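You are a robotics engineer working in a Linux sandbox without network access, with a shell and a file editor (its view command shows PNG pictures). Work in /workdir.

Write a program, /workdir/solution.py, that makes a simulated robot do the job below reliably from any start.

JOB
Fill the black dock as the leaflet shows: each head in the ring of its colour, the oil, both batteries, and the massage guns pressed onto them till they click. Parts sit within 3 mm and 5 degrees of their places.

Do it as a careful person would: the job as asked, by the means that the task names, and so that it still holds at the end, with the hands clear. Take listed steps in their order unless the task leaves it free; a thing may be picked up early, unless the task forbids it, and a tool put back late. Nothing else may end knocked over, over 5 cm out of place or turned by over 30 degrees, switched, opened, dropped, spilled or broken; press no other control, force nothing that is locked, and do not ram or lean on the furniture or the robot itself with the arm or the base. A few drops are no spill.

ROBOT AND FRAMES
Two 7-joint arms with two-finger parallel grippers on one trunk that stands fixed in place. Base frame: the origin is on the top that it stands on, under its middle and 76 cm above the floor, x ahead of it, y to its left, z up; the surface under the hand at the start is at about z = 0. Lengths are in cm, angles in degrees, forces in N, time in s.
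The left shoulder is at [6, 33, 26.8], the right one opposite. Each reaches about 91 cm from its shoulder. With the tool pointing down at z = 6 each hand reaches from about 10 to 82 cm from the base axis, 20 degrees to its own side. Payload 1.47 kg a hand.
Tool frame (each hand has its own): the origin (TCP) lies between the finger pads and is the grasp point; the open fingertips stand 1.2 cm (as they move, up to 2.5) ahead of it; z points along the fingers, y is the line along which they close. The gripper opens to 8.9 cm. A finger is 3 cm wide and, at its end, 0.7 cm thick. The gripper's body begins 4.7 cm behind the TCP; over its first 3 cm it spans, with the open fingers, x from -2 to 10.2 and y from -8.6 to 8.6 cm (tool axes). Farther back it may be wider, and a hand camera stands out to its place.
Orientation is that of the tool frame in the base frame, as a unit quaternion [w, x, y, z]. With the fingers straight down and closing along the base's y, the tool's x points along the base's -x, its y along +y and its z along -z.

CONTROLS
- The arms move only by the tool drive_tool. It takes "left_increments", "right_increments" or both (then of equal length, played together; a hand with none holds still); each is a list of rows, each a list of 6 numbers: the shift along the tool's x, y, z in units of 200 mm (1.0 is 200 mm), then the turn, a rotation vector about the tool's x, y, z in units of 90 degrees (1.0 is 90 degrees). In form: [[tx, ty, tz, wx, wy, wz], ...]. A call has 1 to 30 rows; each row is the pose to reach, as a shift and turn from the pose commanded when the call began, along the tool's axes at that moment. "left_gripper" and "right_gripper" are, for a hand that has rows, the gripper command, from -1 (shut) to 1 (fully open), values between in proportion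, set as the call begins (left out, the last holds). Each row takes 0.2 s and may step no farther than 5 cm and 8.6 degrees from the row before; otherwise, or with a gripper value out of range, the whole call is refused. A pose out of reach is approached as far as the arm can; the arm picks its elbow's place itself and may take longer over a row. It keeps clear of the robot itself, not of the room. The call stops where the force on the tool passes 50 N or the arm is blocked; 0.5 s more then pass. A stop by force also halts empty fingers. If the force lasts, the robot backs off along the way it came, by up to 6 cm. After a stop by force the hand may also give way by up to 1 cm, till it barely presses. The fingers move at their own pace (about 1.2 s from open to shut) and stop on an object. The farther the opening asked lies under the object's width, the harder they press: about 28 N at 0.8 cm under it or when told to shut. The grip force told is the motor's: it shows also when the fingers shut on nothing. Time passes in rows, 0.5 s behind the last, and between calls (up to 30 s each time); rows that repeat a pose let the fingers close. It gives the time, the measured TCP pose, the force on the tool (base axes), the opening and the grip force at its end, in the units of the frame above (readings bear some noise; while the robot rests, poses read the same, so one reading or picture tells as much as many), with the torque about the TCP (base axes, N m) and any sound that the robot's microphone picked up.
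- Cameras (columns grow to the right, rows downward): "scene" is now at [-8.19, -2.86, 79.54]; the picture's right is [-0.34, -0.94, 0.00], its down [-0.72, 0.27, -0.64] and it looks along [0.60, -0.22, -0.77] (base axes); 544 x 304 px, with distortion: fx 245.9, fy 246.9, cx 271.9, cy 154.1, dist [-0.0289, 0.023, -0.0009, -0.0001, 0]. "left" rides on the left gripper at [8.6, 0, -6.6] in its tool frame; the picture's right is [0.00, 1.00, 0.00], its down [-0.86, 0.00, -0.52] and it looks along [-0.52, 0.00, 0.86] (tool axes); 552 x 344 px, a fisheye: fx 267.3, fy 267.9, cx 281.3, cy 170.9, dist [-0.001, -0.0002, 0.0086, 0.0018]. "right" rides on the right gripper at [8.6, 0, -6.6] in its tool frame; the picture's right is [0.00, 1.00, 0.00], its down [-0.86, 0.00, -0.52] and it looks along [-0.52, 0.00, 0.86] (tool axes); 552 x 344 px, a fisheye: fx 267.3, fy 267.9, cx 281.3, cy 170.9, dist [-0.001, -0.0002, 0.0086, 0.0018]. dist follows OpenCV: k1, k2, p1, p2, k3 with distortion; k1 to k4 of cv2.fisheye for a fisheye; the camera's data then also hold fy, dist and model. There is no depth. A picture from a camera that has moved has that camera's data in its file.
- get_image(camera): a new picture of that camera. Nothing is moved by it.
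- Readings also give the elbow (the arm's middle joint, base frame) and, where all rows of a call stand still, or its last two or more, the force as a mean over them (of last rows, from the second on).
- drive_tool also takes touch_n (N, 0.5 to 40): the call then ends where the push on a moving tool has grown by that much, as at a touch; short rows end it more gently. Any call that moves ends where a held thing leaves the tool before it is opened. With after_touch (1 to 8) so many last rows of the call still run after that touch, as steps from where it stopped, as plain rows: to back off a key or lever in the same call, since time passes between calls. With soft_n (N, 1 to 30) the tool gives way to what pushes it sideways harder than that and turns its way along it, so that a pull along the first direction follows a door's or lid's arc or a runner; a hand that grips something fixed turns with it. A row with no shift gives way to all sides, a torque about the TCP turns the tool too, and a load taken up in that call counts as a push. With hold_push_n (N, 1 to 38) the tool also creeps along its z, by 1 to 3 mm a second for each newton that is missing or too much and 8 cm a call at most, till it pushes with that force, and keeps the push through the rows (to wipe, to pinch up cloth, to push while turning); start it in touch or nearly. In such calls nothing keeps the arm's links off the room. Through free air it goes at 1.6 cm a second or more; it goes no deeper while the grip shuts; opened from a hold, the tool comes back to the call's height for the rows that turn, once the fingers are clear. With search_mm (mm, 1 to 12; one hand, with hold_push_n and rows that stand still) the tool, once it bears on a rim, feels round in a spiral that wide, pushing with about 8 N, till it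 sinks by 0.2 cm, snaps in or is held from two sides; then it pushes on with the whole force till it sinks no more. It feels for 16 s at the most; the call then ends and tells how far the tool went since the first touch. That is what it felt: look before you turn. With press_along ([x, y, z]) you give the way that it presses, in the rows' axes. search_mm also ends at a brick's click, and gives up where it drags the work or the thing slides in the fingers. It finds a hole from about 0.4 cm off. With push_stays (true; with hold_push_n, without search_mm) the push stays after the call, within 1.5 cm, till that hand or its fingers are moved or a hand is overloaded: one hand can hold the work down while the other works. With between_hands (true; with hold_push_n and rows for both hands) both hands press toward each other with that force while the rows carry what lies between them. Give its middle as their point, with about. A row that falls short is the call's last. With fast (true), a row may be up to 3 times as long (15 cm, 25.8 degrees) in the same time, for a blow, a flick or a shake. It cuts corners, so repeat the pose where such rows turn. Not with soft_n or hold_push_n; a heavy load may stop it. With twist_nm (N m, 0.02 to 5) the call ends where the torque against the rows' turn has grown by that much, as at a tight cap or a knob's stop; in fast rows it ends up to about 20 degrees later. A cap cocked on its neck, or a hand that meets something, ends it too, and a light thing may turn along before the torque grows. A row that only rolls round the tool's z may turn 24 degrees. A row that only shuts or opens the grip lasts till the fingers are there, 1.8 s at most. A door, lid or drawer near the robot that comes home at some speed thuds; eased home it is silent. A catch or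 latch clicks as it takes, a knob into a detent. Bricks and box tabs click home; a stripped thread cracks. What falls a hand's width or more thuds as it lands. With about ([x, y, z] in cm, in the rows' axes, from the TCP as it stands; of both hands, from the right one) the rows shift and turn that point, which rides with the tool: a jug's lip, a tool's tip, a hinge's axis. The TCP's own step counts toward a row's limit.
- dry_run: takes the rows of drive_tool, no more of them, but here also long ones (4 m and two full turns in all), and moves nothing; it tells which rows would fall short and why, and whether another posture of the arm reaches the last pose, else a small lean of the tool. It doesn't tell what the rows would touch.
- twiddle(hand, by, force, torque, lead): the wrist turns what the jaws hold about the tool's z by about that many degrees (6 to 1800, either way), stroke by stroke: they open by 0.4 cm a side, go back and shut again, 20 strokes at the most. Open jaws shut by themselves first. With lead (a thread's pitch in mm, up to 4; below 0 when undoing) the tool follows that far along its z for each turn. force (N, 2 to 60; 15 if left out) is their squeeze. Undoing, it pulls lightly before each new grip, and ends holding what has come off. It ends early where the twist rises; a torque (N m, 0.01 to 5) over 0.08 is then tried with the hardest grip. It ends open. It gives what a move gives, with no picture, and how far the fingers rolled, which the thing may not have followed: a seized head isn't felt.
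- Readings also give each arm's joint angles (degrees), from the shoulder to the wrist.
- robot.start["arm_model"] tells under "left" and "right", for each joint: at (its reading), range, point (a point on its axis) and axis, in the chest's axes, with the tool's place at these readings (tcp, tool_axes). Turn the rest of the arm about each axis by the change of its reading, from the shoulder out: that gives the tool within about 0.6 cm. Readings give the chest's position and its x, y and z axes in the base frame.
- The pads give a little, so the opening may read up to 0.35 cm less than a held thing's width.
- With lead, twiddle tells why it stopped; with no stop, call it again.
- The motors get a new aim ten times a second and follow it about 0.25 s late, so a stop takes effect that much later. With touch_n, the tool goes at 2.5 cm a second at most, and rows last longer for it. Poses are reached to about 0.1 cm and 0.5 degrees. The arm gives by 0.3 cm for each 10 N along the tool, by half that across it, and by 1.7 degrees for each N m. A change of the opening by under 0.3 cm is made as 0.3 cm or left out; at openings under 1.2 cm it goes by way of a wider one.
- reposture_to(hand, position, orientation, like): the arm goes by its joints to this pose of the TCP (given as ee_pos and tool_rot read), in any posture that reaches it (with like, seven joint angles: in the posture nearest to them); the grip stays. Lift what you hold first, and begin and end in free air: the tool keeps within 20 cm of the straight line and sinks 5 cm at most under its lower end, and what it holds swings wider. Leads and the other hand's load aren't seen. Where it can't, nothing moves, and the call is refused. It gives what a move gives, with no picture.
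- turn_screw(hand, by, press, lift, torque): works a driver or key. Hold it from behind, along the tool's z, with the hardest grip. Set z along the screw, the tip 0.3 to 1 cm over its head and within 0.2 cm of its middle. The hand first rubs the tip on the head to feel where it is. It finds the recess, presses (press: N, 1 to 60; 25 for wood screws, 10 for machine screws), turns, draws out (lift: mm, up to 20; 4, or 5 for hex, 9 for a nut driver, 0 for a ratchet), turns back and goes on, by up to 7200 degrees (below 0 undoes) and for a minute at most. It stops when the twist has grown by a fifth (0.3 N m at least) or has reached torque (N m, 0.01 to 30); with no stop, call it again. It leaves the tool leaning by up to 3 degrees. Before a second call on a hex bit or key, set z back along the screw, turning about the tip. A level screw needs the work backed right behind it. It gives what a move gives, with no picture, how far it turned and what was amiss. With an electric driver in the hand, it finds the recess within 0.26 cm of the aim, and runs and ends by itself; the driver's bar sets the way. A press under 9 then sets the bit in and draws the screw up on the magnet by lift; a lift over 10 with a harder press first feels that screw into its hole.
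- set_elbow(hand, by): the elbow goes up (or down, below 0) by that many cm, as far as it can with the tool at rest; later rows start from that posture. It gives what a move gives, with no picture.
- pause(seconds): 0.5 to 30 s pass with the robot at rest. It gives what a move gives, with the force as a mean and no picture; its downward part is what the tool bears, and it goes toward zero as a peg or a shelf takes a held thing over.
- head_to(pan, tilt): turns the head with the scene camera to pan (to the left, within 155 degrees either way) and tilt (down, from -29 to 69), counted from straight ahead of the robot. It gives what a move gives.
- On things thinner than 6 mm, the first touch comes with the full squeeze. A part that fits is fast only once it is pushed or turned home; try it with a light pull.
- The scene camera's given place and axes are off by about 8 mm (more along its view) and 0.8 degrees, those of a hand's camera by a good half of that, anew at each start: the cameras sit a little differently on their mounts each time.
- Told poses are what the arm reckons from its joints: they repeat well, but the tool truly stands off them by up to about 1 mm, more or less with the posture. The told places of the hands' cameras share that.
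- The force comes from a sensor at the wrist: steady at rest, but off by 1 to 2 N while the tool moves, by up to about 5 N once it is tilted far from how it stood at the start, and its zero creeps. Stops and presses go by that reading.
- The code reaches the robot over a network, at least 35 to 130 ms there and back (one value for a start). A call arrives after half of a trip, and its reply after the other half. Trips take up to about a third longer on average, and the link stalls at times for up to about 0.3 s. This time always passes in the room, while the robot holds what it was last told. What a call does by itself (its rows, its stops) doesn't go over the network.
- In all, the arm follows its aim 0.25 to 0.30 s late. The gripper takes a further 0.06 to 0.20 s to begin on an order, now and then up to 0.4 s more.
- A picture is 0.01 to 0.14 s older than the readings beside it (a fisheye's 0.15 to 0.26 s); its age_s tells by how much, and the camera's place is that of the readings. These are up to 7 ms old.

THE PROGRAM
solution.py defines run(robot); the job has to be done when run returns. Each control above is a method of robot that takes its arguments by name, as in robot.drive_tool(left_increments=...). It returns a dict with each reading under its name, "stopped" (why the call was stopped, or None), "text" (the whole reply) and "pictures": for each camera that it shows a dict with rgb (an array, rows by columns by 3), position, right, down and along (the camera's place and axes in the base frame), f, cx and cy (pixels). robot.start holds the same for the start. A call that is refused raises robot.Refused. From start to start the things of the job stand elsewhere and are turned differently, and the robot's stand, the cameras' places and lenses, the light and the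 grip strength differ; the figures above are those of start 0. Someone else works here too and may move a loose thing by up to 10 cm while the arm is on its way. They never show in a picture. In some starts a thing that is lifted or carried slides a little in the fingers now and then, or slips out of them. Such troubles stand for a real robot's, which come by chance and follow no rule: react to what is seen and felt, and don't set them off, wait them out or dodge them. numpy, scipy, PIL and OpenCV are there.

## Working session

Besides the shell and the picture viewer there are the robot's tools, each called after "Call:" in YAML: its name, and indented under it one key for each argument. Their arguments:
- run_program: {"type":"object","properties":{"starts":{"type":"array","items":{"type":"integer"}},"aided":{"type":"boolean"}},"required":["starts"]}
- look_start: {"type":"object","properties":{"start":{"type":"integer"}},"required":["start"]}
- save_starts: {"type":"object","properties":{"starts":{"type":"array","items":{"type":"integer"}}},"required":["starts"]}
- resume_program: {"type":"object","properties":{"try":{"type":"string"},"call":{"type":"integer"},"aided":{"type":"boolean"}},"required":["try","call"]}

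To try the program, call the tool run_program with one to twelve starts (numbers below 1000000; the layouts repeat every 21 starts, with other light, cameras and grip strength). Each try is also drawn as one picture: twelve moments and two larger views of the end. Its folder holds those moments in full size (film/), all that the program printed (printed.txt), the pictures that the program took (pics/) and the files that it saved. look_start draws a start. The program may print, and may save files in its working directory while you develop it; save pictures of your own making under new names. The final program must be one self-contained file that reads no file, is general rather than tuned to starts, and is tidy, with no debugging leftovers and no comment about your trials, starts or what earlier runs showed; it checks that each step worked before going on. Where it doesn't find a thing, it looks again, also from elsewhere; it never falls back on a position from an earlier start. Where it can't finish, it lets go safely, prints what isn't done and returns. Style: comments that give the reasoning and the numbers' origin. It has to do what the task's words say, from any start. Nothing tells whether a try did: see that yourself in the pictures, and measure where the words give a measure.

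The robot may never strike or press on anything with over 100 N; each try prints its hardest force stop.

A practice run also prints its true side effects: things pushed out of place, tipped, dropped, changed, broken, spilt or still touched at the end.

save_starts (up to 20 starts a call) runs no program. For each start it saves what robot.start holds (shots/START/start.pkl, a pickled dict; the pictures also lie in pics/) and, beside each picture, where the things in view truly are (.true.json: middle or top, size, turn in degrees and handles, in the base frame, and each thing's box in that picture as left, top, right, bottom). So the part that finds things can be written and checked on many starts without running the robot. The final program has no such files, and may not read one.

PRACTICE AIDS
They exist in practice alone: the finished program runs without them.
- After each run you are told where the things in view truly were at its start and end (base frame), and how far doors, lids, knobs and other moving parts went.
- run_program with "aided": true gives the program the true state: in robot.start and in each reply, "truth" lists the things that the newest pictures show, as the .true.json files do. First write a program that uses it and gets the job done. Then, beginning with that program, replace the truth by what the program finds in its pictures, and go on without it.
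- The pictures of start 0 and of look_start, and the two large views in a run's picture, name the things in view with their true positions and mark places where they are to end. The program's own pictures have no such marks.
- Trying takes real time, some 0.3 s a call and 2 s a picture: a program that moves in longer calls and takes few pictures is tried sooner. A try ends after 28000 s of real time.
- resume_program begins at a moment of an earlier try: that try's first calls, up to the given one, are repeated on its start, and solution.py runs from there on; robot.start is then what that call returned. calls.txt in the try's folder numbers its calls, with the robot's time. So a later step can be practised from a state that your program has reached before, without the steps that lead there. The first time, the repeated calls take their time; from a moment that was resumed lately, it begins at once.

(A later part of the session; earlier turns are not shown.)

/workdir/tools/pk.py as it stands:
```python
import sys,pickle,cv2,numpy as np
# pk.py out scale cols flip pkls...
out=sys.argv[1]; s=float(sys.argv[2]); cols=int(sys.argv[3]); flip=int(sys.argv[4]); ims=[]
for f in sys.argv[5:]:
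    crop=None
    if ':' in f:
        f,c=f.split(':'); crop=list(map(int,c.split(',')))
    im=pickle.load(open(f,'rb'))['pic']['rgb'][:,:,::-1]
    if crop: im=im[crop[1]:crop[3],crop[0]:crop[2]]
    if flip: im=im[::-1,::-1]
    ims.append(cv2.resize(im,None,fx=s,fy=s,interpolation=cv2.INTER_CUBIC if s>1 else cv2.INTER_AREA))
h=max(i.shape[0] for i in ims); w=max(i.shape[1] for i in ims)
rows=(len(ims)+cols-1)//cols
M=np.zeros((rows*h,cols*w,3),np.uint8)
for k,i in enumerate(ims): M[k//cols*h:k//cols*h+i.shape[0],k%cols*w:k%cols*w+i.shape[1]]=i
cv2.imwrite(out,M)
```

Call:
run_program:
  starts: [7,20,23,26,35,39]
  aided: true

```text
start 7: the program ran to its end; ended at 105 s after 49 calls; force stops 0; side effects: none; picture: runs/014_start7/film.png
truly, at the start (base frame, cm): massage gun dock middle [56.1, -19.4, 1.4], turned 90.0 degrees; ball massage head middle [66.7, -0.3, 3.9], turned 90.0 degrees; flat massage head middle [66.7, 15.7, 3.0], turned 90.0 degrees; bullet massage head middle [65.9, -42.0, 3.8], turned 98.0 degrees; fork massage head middle [67.1, 10.0, 3.6], turned 9.0 degrees; wedge massage head middle [68.0, -57.9, 3.6], turned 98.0 degrees; cushion massage head middle [67.0, -50.0, 3.5], turned 98.0 degrees; massage oil bottle middle [57.0, -40.6, 5.4], turned 98.0 degrees; gun battery middle [59.7, -61.4, 4.1], turned 98.0 degrees; gun battery middle [58.0, 18.1, 4.1], turned 90.0 degrees; massage gun middle [58.4, -51.0, 6.0], turned -172.0 degrees; massage gun middle [58.0, 7.6, 6.0], turned 0.0 degrees; table box left latch middle [36.3, 37.7, 11.9], turned to 148.0 degrees (shut 0.0, open 150.0); storage box middle [36.0, 55.0, 8.0], turned 91.0 degrees; green t-shirt middle [58.7, 53.0, 3.0], its own corners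 (two of the hem, then the upper outer ends) [[66.4, 50.9, 0.2], [59.8, 55.9, 0.5], [59.9, 61.6, 0.1], [64.2, 44.1, 0.1]], the middle of its top edge [48.8, 55.5, 0.9], 18% lying open; table box right latch middle [35.7, 72.3, 11.9], turned to 148.0 degrees (shut 0.0, open 150.0)
truly, at the end (base frame, cm): massage gun dock middle [56.1, -19.4, 1.4], turned 90.0 degrees; ball massage head middle [66.7, -0.3, 3.9], turned 90.0 degrees; flat massage head middle [66.7, 15.7, 3.0], turned 90.0 degrees; bullet massage head middle [65.9, -42.0, 3.8], turned 98.0 degrees; fork massage head middle [67.1, 10.0, 3.6], turned 9.0 degrees; wedge massage head middle [68.0, -57.9, 3.6], turned 98.0 degrees; cushion massage head middle [67.0, -50.0, 3.5], turned 98.0 degrees; massage oil bottle middle [57.0, -40.6, 5.4], turned 98.0 degrees; gun battery middle [59.7, -61.4, 4.1], turned 98.0 degrees; gun battery middle [58.0, 18.1, 4.1], turned 90.0 degrees; massage gun middle [58.4, -51.0, 6.0], turned -172.0 degrees; massage gun middle [58.0, 7.6, 6.0], turned 0.0 degrees; right massage gun parts tray middle [62.0, 7.7, 1.0], turned 90.0 degrees; left massage gun parts tray middle [62.3, -50.6, 1.0], turned 98.0 degrees; table box left latch middle [36.3, 37.7, 11.9], turned to 148.0 degrees (shut 0.0, open 150.0); massage gun dock leaflet middle [28.4, -13.9, 13.3], turned 73.0 degrees
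truly, parts that move: table box left latch turns from 0 (shut) to 150 (open) degrees: 148 at the start, 148 to 148 on the way, 148 at the end; table box right latch turns from 0 (shut) to 150 (open) degrees: 148 at the start, 148 to 148 on the way, 148 at the end

start 20: the program ran to its end; ended at 105 s after 49 calls; force stops 0; side effects: none; picture: runs/014_start20/film.png
truly, at the start (base frame, cm): massage gun dock middle [60.0, -20.8, 1.4], turned -81.0 degrees; ball massage head middle [66.6, 0.8, 3.9], turned 90.0 degrees; flat massage head middle [66.7, 16.8, 3.0], turned 90.0 degrees; bullet massage head middle [66.9, -41.8, 3.8], turned 89.0 degrees; fork massage head middle [66.7, 8.8, 3.6], turned 90.0 degrees; wedge massage head middle [66.6, -57.8, 3.6], turned 89.0 degrees; cushion massage head middle [66.8, -49.8, 3.5], turned 89.0 degrees; massage oil bottle middle [58.3, -39.0, 5.4], turned 89.0 degrees; gun battery middle [57.9, -60.0, 4.1], turned 89.0 degrees; gun battery middle [58.1, 19.2, 4.1], turned 90.0 degrees; massage gun middle [58.1, -49.5, 6.0], turned 179.0 degrees; massage gun middle [58.0, 8.7, 6.0], turned 0.0 degrees; sports vest middle [18.0, -80.7, 3.7], its own corners (two of the hem, then the upper outer ends) [[38.6, -84.7, 0.2], [-4.3, -78.4, 0.9], [8.7, -81.5, 4.1], [31.2, -84.8, 4.0]], the middle of its top edge [20.4, -82.1, 7.2], 30% lying open; massage gun dock leaflet middle [23.2, -8.9, 13.3], turned 85.0 degrees; shorts middle [16.1, -70.9, 1.0], its own corners (two of the hem, then the upper outer ends) [[42.3, -80.6, 0.2], [37.3, -57.5, 0.2], [-9.2, -63.8, 1.4], [-3.7, -83.6, 0.2]], the middle of its top edge [-7.2, -72.0, 0.6], 49% lying open; right massage gun parts tray middle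 [62.0, 8.8, 1.0], turned 90.0 degrees
truly, at the end (base frame, cm): massage gun dock middle [60.0, -20.8, 1.4], turned -81.0 degrees; ball massage head middle [66.6, 0.8, 3.9], turned 90.0 degrees; flat massage head middle [66.7, 16.8, 3.0], turned 90.0 degrees; bullet massage head middle [66.9, -41.8, 3.8], turned 89.0 degrees; fork massage head middle [66.7, 8.8, 3.6], turned 90.0 degrees; wedge massage head middle [66.6, -57.8, 3.6], turned 89.0 degrees; cushion massage head middle [66.8, -49.8, 3.5], turned 89.0 degrees; massage oil bottle middle [58.3, -39.0, 5.4], turned 89.0 degrees; gun battery middle [57.9, -60.0, 4.1], turned 89.0 degrees; gun battery middle [58.1, 19.2, 4.1], turned 90.0 degrees; massage gun middle [58.1, -49.5, 6.0], turned 179.0 degrees; massage gun middle [58.0, 8.7, 6.0], turned 0.0 degrees; right massage gun parts tray middle [62.0, 8.8, 1.0], turned 90.0 degrees; table box left latch middle [36.3, 37.7, 11.9], turned to 148.0 degrees (shut 0.0, open 150.0); left massage gun parts tray middle [62.1, -49.7, 1.0], turned 89.0 degrees
truly, parts that move: table box left latch turns from 0 (shut) to 150 (open) degrees: 148 at the start, 148 to 148 on the way, 148 at the end

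start 23: the program ran to its end; ended at 108 s after 49 calls; force stops 0; side effects: none; picture: runs/014_start23/film.png
truly, at the start (base frame, cm): massage gun dock middle [59.1, -20.3, 1.4], turned 86.0 degrees; ball massage head middle [64.7, 0.2, 3.9], turned 92.0 degrees; flat massage head middle [64.2, 16.2, 3.0], turned 92.0 degrees; bullet massage head middle [67.7, -44.6, 3.8], turned 81.0 degrees; fork massage head middle [64.5, 8.2, 3.6], turned 92.0 degrees; wedge massage head middle [65.1, -60.4, 3.6], turned 81.0 degrees; cushion massage head middle [64.7, -51.5, 3.5], turned 58.0 degrees; massage oil bottle middle [59.5, -40.6, 5.4], turned 81.0 degrees; gun battery middle [56.1, -61.3, 4.1], turned 81.0 degrees; gun battery middle [55.4, 18.3, 4.1], turned 92.0 degrees; massage gun middle [57.8, -51.0, 6.0], turned 171.0 degrees; massage gun middle [56.8, 2.7, 3.0], turned 4.0 degrees; left massage gun parts tray middle [61.8, -51.7, 1.0], turned 81.0 degrees; right massage gun parts tray middle [59.8, 8.0, 1.0], turned 92.0 degrees; massage gun dock leaflet middle [25.2, -14.5, 13.3], turned 88.0 degrees; tee shirt middle [16.4, -51.0, 2.2], its own corners (two of the hem, then the upper outer ends) [[-9.1, -39.6, 0.3], [-9.0, -55.9, 0.9], [25.4, -60.5, 3.5], [26.5, -40.3, 4.6]], the middle of its top edge [38.5, -51.4, 0.8], 34% lying open
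truly, at the end (base frame, cm): massage gun dock middle [59.1, -20.3, 1.4], turned 86.0 degrees; ball massage head middle [64.7, 0.2, 3.9], turned 92.0 degrees; flat massage head middle [64.2, 16.2, 3.0], turned 92.0 degrees; bullet massage head middle [67.7, -44.6, 3.8], turned 81.0 degrees; fork massage head middle [64.5, 8.2, 3.6], turned 92.0 degrees; wedge massage head middle [65.1, -60.4, 3.6], turned 81.0 degrees; cushion massage head middle [64.7, -51.5, 3.5], turned 58.0 degrees; massage oil bottle middle [59.5, -40.6, 5.4], turned 81.0 degrees; gun battery middle [56.1, -61.3, 4.1], turned 81.0 degrees; gun battery middle [55.4, 18.3, 4.1], turned 92.0 degrees; massage gun middle [57.8, -51.0, 6.0], turned 171.0 degrees; massage gun middle [56.8, 2.7, 3.0], turned 4.0 degrees; right massage gun parts tray middle [59.8, 8.0, 1.0], turned 92.0 degrees; table box left latch middle [36.3, 37.7, 11.9], turned to 148.0 degrees (shut 0.0, open 150.0); left massage gun parts tray middle [61.8, -51.7, 1.0], turned 81.0 degrees
truly, parts that move: table box left latch turns from 0 (shut) to 150 (open) degrees: 148 at the start, 148 to 148 on the way, 148 at the end

start 26: the program ran to its end; ended at 87 s after 42 calls; force stops 0; side effects: none; picture: runs/014_start26/film.png
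truly, at the start (base frame, cm): massage gun dock middle [59.1, -26.5, 1.4], turned 85.0 degrees; ball massage head middle [68.1, -4.4, 3.9], turned 93.0 degrees; flat massage head middle [67.2, 11.6, 3.0], turned 93.0 degrees; bullet massage head middle [65.0, -47.2, 3.8], turned 98.0 degrees; fork massage head middle [65.9, 1.8, 3.6], turned -100.0 degrees; wedge massage head middle [67.1, -63.0, 3.6], turned 98.0 degrees; cushion massage head middle [66.0, -55.1, 3.5], turned 98.0 degrees; massage oil bottle middle [56.0, -45.7, 5.4], turned 98.0 degrees; gun battery middle [58.8, -66.6, 4.1], turned 98.0 degrees; gun battery middle [58.3, 13.5, 4.1], turned 93.0 degrees; massage gun middle [57.4, -56.1, 6.0], turned -172.0 degrees; massage gun middle [57.2, -0.9, 6.0], turned 85.0 degrees; massage gun dock leaflet middle [31.3, -15.3, 13.3], turned 77.0 degrees; left massage gun parts tray middle [61.4, -55.7, 1.0], turned 98.0 degrees; tee shirt middle [16.4, -56.0, 2.2], its own corners (two of the hem, then the upper outer ends) [[-9.1, -44.6, 0.3], [-9.0, -60.9, 0.9], [25.4, -65.5, 3.5], [26.5, -45.3, 4.6]], the middle of its top edge [38.5, -56.4, 0.8], 34% lying open; right massage gun parts tray middle [62.9, 3.3, 1.0], turned 93.0 degrees
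truly, at the end (base frame, cm): massage gun dock middle [59.1, -26.5, 1.4], turned 85.0 degrees; ball massage head middle [68.1, -4.4, 3.9], turned 93.0 degrees; flat massage head middle [67.2, 11.6, 3.0], turned 93.0 degrees; bullet massage head middle [65.0, -47.2, 3.8], turned 98.0 degrees; fork massage head middle [65.9, 1.8, 3.6], turned -100.0 degrees; wedge massage head middle [67.1, -63.0, 3.6], turned 98.0 degrees; cushion massage head middle [66.0, -55.1, 3.5], turned 98.0 degrees; massage oil bottle middle [56.0, -45.7, 5.4], turned 98.0 degrees; gun battery middle [58.8, -66.6, 4.1], turned 98.0 degrees; gun battery middle [58.3, 13.5, 4.1], turned 93.0 degrees; massage gun middle [57.4, -56.1, 6.0], turned -172.0 degrees; massage gun middle [57.2, -0.9, 6.0], turned 85.0 degrees; right massage gun parts tray middle [62.9, 3.3, 1.0], turned 93.0 degrees; left massage gun parts tray middle [61.4, -55.7, 1.0], turned 98.0 degrees; table box left latch middle [36.3, 32.7, 11.9], turned to 148.0 degrees (shut 0.0, open 150.0); massage gun dock leaflet middle [31.3, -15.3, 13.3], turned 77.0 degrees
truly, parts that move: table box left latch turns from 0 (shut) to 150 (open) degrees: 148 at the start, 148 to 148 on the way, 148 at the end

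start 35: the program ran to its end; ended at 108 s after 49 calls; force stops 0; side effects: none; picture: runs/014_start35/film.png
truly, at the start (base frame, cm): massage gun dock middle [57.1, -21.2, 1.4], turned 86.0 degrees; ball massage head middle [64.4, -1.2, 3.9], turned 90.0 degrees; flat massage head middle [64.3, 14.8, 3.0], turned 90.0 degrees; bullet massage head middle [66.7, -41.7, 3.8], turned 90.0 degrees; fork massage head middle [64.3, 6.8, 3.6], turned 90.0 degrees; wedge massage head middle [66.7, -57.7, 3.6], turned 90.0 degrees; cushion massage head middle [65.9, -47.0, 3.5], turned -123.0 degrees; massage oil bottle middle [58.0, -39.1, 5.4], turned 90.0 degrees; gun battery middle [58.0, -60.1, 4.1], turned 90.0 degrees; gun battery middle [55.6, 17.1, 4.1], turned 90.0 degrees; massage gun middle [58.0, -49.6, 6.0], turned 180.0 degrees; massage gun middle [58.1, 1.1, 2.6], turned 61.0 degrees; right massage gun parts tray middle [59.6, 6.8, 1.0], turned 90.0 degrees; massage gun dock leaflet middle [23.0, -8.5, 13.3], turned 96.0 degrees; sports vest middle [18.0, -80.7, 3.7], its own corners (two of the hem, then the upper outer ends) [[38.6, -84.7, 0.2], [-4.3, -78.4, 0.9], [8.7, -81.5, 4.1], [31.2, -84.8, 4.0]], the middle of its top edge [20.4, -82.1, 7.2], 30% lying open; shorts middle [16.1, -70.9, 1.0], its own corners (two of the hem, then the upper outer ends) [[42.3, -80.6, 0.2], [37.3, -57.5, 0.2], [-9.2, -63.8, 1.4], [-3.7, -83.6, 0.2]], the middle of its top edge [-7.2, -72.0, 0.6], 49% lying open
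truly, at the end (base frame, cm): massage gun dock middle [57.1, -21.2, 1.4], turned 86.0 degrees; ball massage head middle [64.4, -1.2, 3.9], turned 90.0 degrees; flat massage head middle [64.3, 14.8, 3.0], turned 90.0 degrees; bullet massage head middle [66.7, -41.7, 3.8], turned 90.0 degrees; fork massage head middle [64.3, 6.8, 3.6], turned 90.0 degrees; wedge massage head middle [66.7, -57.7, 3.6], turned 90.0 degrees; cushion massage head middle [65.9, -47.0, 3.5], turned -123.0 degrees; massage oil bottle middle [58.0, -39.1, 5.4], turned 90.0 degrees; gun battery middle [58.0, -60.1, 4.1], turned 90.0 degrees; gun battery middle [55.6, 17.1, 4.1], turned 90.0 degrees; massage gun middle [58.0, -49.6, 6.0], turned 180.0 degrees; massage gun middle [58.1, 1.1, 2.6], turned 61.0 degrees; right massage gun parts tray middle [59.6, 6.8, 1.0], turned 90.0 degrees; table box left latch middle [36.3, 37.7, 11.9], turned to 148.0 degrees (shut 0.0, open 150.0); left massage gun parts tray middle [62.0, -49.7, 1.0], turned 90.0 degrees; massage gun dock leaflet middle [23.0, -8.5, 13.3], turned 96.0 degrees
truly, parts that move: table box left latch turns from 0 (shut) to 150 (open) degrees: 148 at the start, 148 to 148 on the way, 148 at the end

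start 39: the program ran to its end; ended at 105 s after 49 calls; force stops 0; side effects: none; picture: runs/014_start39/film.png
truly, at the start (base frame, cm): massage gun dock middle [58.0, -20.5, 1.4], turned -5.0 degrees; ball massage head middle [66.1, -0.7, 3.9], turned 92.0 degrees; flat massage head middle [65.5, 15.3, 3.0], turned 92.0 degrees; bullet massage head middle [66.3, -41.3, 3.8], turned 83.0 degrees; fork massage head middle [65.8, 7.3, 3.6], turned 92.0 degrees; wedge massage head middle [64.3, -57.1, 3.6], turned 83.0 degrees; cushion massage head middle [64.1, -51.3, 3.5], turned -27.0 degrees; massage oil bottle middle [58.0, -37.6, 5.4], turned 83.0 degrees; gun battery middle [55.4, -58.4, 4.1], turned 83.0 degrees; gun battery middle [56.7, 17.3, 4.1], turned 92.0 degrees; massage gun middle [55.3, -44.4, 6.0], turned -96.0 degrees; massage gun middle [57.1, 6.9, 6.0], turned 2.0 degrees; right massage gun parts tray middle [61.1, 7.1, 1.0], turned 92.0 degrees; sports vest middle [18.0, -80.7, 3.7], its own corners (two of the hem, then the upper outer ends) [[38.6, -84.7, 0.2], [-4.3, -78.4, 0.9], [8.7, -81.5, 4.1], [31.2, -84.8, 4.0]], the middle of its top edge [20.4, -82.1, 7.2], 30% lying open; shorts middle [16.1, -70.9, 1.0], its own corners (two of the hem, then the upper outer ends) [[42.3, -80.6, 0.2], [37.3, -57.5, 0.2], [-9.2, -63.8, 1.4], [-3.7, -83.6, 0.2]], the middle of its top edge [-7.2, -72.0, 0.6], 49% lying open; tee shirt middle [16.4, -51.0, 2.2], its own corners (two of the hem, then the upper outer ends) [[-9.1, -39.6, 0.3], [-9.0, -55.9, 0.9], [25.4, -60.5, 3.5], [26.5, -40.3, 4.6]], the middle of its top edge [38.5, -51.4, 0.8], 34% lying open
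truly, at the end (base frame, cm): massage gun dock middle [58.0, -20.5, 1.4], turned -5.0 degrees; ball massage head middle [66.1, -0.7, 3.9], turned 92.0 degrees; flat massage head middle [65.5, 15.3, 3.0], turned 92.0 degrees; bullet massage head middle [66.3, -41.3, 3.8], turned 83.0 degrees; fork massage head middle [65.8, 7.3, 3.6], turned 92.0 degrees; wedge massage head middle [64.3, -57.1, 3.6], turned 83.0 degrees; cushion massage head middle [64.1, -51.3, 3.5], turned -27.0 degrees; massage oil bottle middle [58.0, -37.6, 5.4], turned 83.0 degrees; gun battery middle [55.4, -58.4, 4.1], turned 83.0 degrees; gun battery middle [56.7, 17.3, 4.1], turned 92.0 degrees; massage gun middle [55.3, -44.4, 6.0], turned -96.0 degrees; massage gun middle [57.1, 6.9, 6.0], turned 2.0 degrees; right massage gun parts tray middle [61.1, 7.1, 1.0], turned 92.0 degrees; left massage gun parts tray middle [60.7, -48.6, 1.0], turned 83.0 degrees; table box left latch middle [36.3, 37.7, 11.9], turned to 148.0 degrees (shut 0.0, open 150.0)
truly, parts that move: table box left latch turns from 0 (shut) to 150 (open) degrees: 148 at the start, 148 to 148 on the way, 148 at the end
```

```bash
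cd /workdir; ls runs; for d in runs/01[4-9]*; do echo $d; cut -c1-150 $d/log.txt | grep -E 'left|right|no route|^d3|^l3'; done
```

```text
002_start1
004_start0
005_start0
006_start2
007_start5
008_start0
009_start0
010_start0
011_start0
012_start0
013_start0
014_start20
014_start23
014_start26
014_start35
014_start39
014_start7
runs/014_start20
left [  1.4 -16.9  -1.3 112.6  -0.2  84.3   0.2] [44.96 33.02 35.96] 5.0
right [-15.8  -5.8  -3.6 101.7  -0.4  84.4 -19.4] [ 48.03 -48.    36.01] 10.4
d3 [ 14.8  27.2   2.2  83.5 -10.7  82.4 144.7] [ 1.1 -0.2 -1.3  0.3  0.3 -0.3 -0.4] 46.2
l3 [24.5 28.4 -3.7 80.4 -4.5 71.6 93. ] [ 0.1 -0.3  0.1  0.3 -0.1 -0.2 -0.2] 104.0
runs/014_start23
left [ 4.000e-01 -1.690e+01 -3.000e-01  1.126e+02 -2.000e-01  8.420e+01
right [-22.7  -6.1   2.7 102.1   0.4  84.  -20.1] [ 47.95 -47.99  35.95] 11.7
d3 [ 15.9  25.7   1.6  85.7 -10.2  81.8 144.9] [-0.7 -0.2  1.   0.4 -0.7 -0.2  0.7] 48.0
l3 [23.6 24.3 -0.5 86.4 -6.  69.7 95.1] [ 0.1  0.  -0.  -0.1 -0.3  0.1  0.3] 106.7
runs/014_start26
left [  0.3 -17.   -0.3 112.7   0.   84.1   0. ] [44.97 33.   36.02] 5.0
right [-26.4  -6.1   6.2 102.    0.8  84.1 -20.3] [ 48.03 -48.02  35.97] 10.8
d3 [  3.9  22.3   9.   91.3 -14.4  78.9 141.9] [ 1.5  0.1 -1.8 -0.3  0.6  0.2 -0.5] 46.6
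no route l0
no route l1
l3 [ 21.3  36.1   7.5  68.3 -10.8  76.9  99.7] [-0.7 -0.2  1.   0.4 -0.5 -0.1  0.6] 85.7
runs/014_start35
left [ -1.5 -16.8   1.2 112.5   0.3  84.3  -0.2] [45.02 33.04 35.99] 5.7
right [-16.   -6.1  -3.3 101.9  -0.4  84.1 -19.3] [ 47.98 -47.96  36.04] 10.7
d3 [  9.7  21.4   8.7  92.3 -12.8  80.  146.7] [-1.  -0.1  1.2  0.3 -0.5 -0.2  0.6] 47.8
l3 [23.9 24.8  0.7 85.6 -6.6 70.1 96.7] [-0.1  0.2  0.1 -0.3 -0.2  0.2  0.2] 107.1
runs/014_start39
left [-8.000e-01 -1.680e+01  6.000e-01  1.124e+02  3.000e-01  8.450e+01
right [-16.5  -5.9  -2.9 101.9  -0.4  84.2 -19.2] [ 48.   -48.    35.96] 10.8
d3 [ 13.1  23.2   5.2  89.5 -11.7  80.7 146.5] [-0.8  0.1  1.1 -0.  -0.5 -0.   0.2] 46.5
l3 [24.8 27.7 -1.8 81.4 -5.3 71.4 95.2] [ 0.  -0.   0.2 -0.2 -0.4  0.1  0. ] 104.2
runs/014_start7
left [-1.400e+00 -1.690e+01  1.300e+00  1.125e+02  1.000e-01  8.430e+01
right [-17.1  -6.   -2.3 101.9  -0.4  84.2 -19.3] [ 48.01 -48.04  36.02] 10.5
d3 [  8.9  21.   12.2  93.1 -13.6  80.5 149.5] [ 1.3 -0.5 -1.7  0.5  0.7 -0.6 -0.2] 46.1
l3 [24.4 28.9 -2.3 79.5 -5.2 71.8 94.2] [-0.   0.1  0.2 -0.3 -0.1  0.3 -0.1] 103.7
```

```bash
cd /workdir; D=runs/014_start35; python tools/pk.py v/a.png .85 3 0 $D/p_{o0,o1,d0,d1,d2,d3,r0,r1,r2,l_,l0,l2}.pkl
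```

```text
(no output)
```

View /workdir/v/a.png

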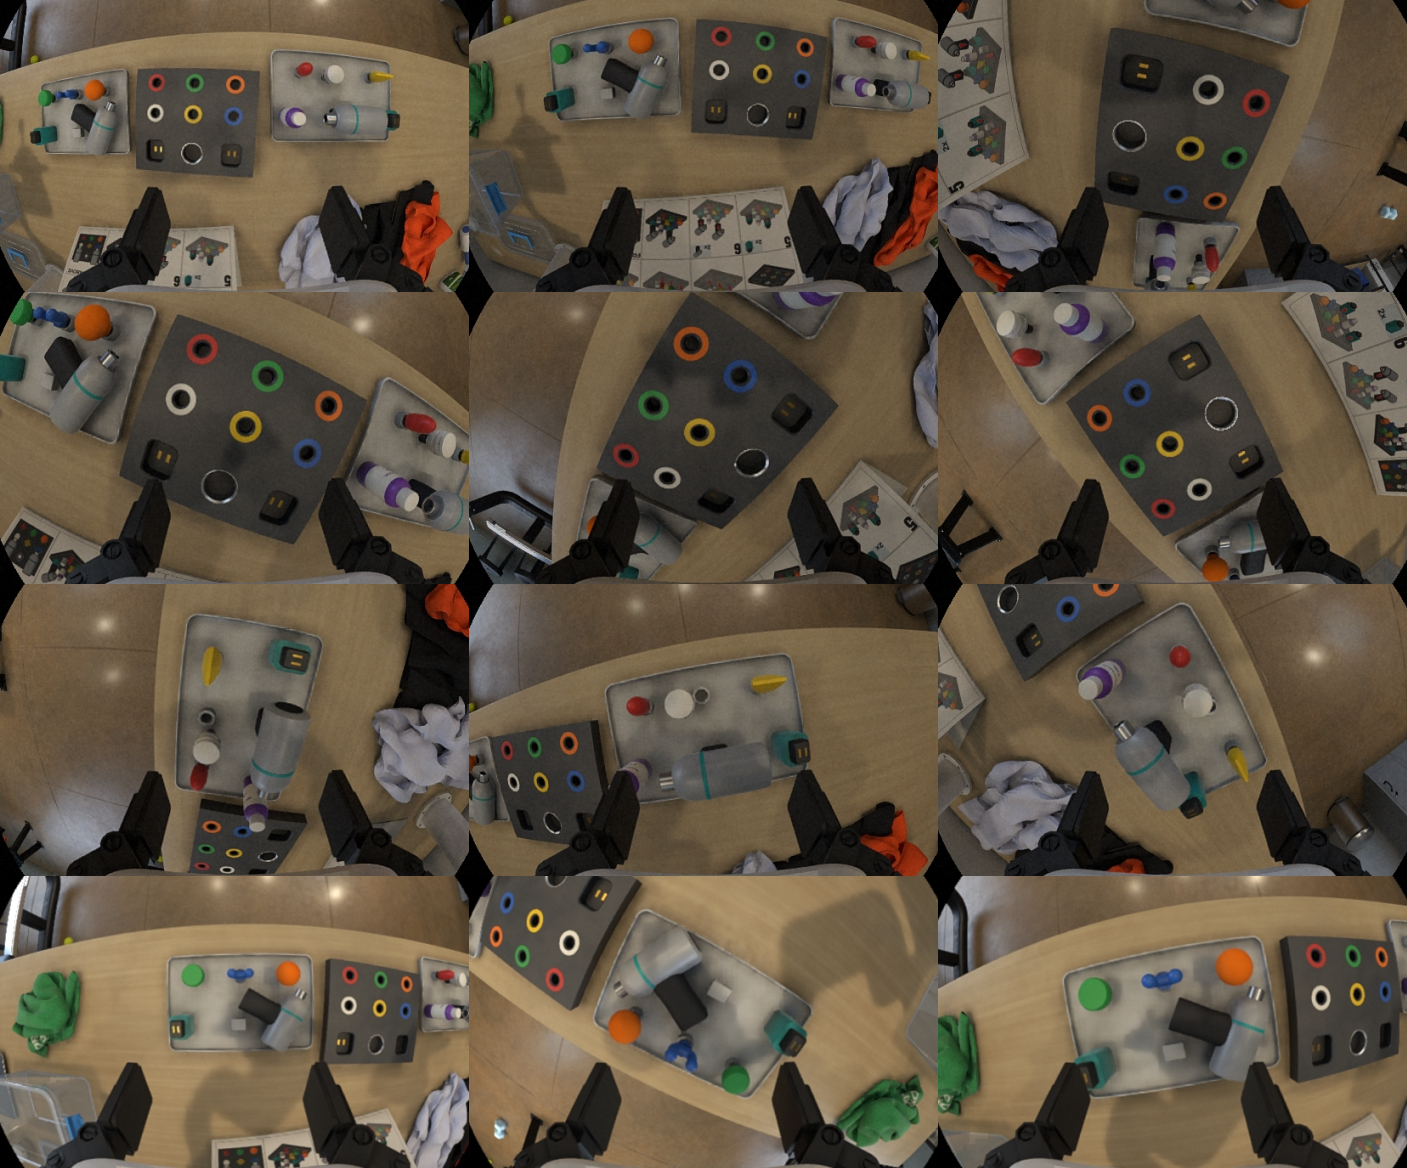

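```bash
cd /workdir; python - <<'E'
import pickle,glob,cv2,numpy as np
for d in sorted(glob.glob('runs/014_*'))[:4]+['runs/012_start0']:
    out=[]
    for f in sorted(glob.glob(d+'/p_*.pkl'))[:14]:
        rgb=pickle.load(open(f,'rb'))['pic']['rgb']; hsv=cv2.cvtColor((rgb/255).astype(np.float32),cv2.COLOR_RGB2HSV)
        w=(hsv[...,0]>20)&(hsv[...,0]<60)&(hsv[...,1]>.18)&(hsv[...,1]<.6)&(hsv[...,2]>.25)
        v=rgb[w].astype(float); k=v[:,0]>np.percentile(v[:,0],60); m=np.median(v[k],0)
        out.append('%s:%d/%.2f/%.2f'%(f.split('p_')[-1][:-4][:6],m[0],m[1]/m[0],m[2]/m[0]))
    print(d[5:],' '.join(out))
E
```

```text
014_start20 d0:125/0.85/0.65 d1:131/0.86/0.67 d2:130/0.86/0.67 d3:131/0.85/0.66 l0:150/0.82/0.63 l1:150/0.81/0.61 l2:130/0.83/0.64 l3:143/0.82/0.62 l_:132/0.83/0.64 o0:151/0.87/0.68 o1:121/0.87/0.68 r0:139/0.86/0.68 r1:139/0.86/0.66 r2:135/0.85/0.66
014_start23 d0:122/0.88/0.67 d1:123/0.89/0.67 d2:127/0.88/0.67 d3:121/0.88/0.67 l0:152/0.89/0.68 l1:147/0.88/0.67 l2:160/0.89/0.69 l3:148/0.88/0.68 l_:160/0.89/0.69 o0:124/0.89/0.67 o1:114/0.88/0.67 r0:130/0.88/0.68 r1:128/0.88/0.66 r2:119/0.88/0.67
014_start26 d0:166/0.84/0.60 d1:159/0.84/0.59 d2:183/0.84/0.59 d3:175/0.85/0.61 l2:153/0.85/0.59 l3:161/0.85/0.60 l_:154/0.85/0.58 o0:177/0.84/0.58 o1:172/0.85/0.60 r0:182/0.84/0.60 r1:191/0.83/0.58 r2:169/0.83/0.58
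014_start35 d0:114/0.84/0.60 d1:124/0.85/0.60 d2:112/0.84/0.61 d3:122/0.84/0.61 l0:162/0.85/0.62 l1:160/0.85/0.61 l2:158/0.84/0.59 l3:168/0.84/0.60 l_:166/0.84/0.60 o0:143/0.85/0.60 o1:122/0.84/0.60 r0:125/0.85/0.61 r1:119/0.84/0.60 r2:120/0.84/0.60
012_start0 batter:149/0.89/0.70 batter:142/0.89/0.71 batter:157/0.89/0.71 bullet:142/0.88/0.70 bullet:129/0.87/0.69 bullet:140/0.87/0.69 cushio:151/0.88/0.70 cushio:131/0.89/0.71 cushio:138/0.89/0.71 gun_do:134/0.87/0.69 gun_in:119/0.88/0.70 gun_ov:132/0.87/0.69 oil_do:139/0.88/0.68 oil_in:138/0.88/0.70
```

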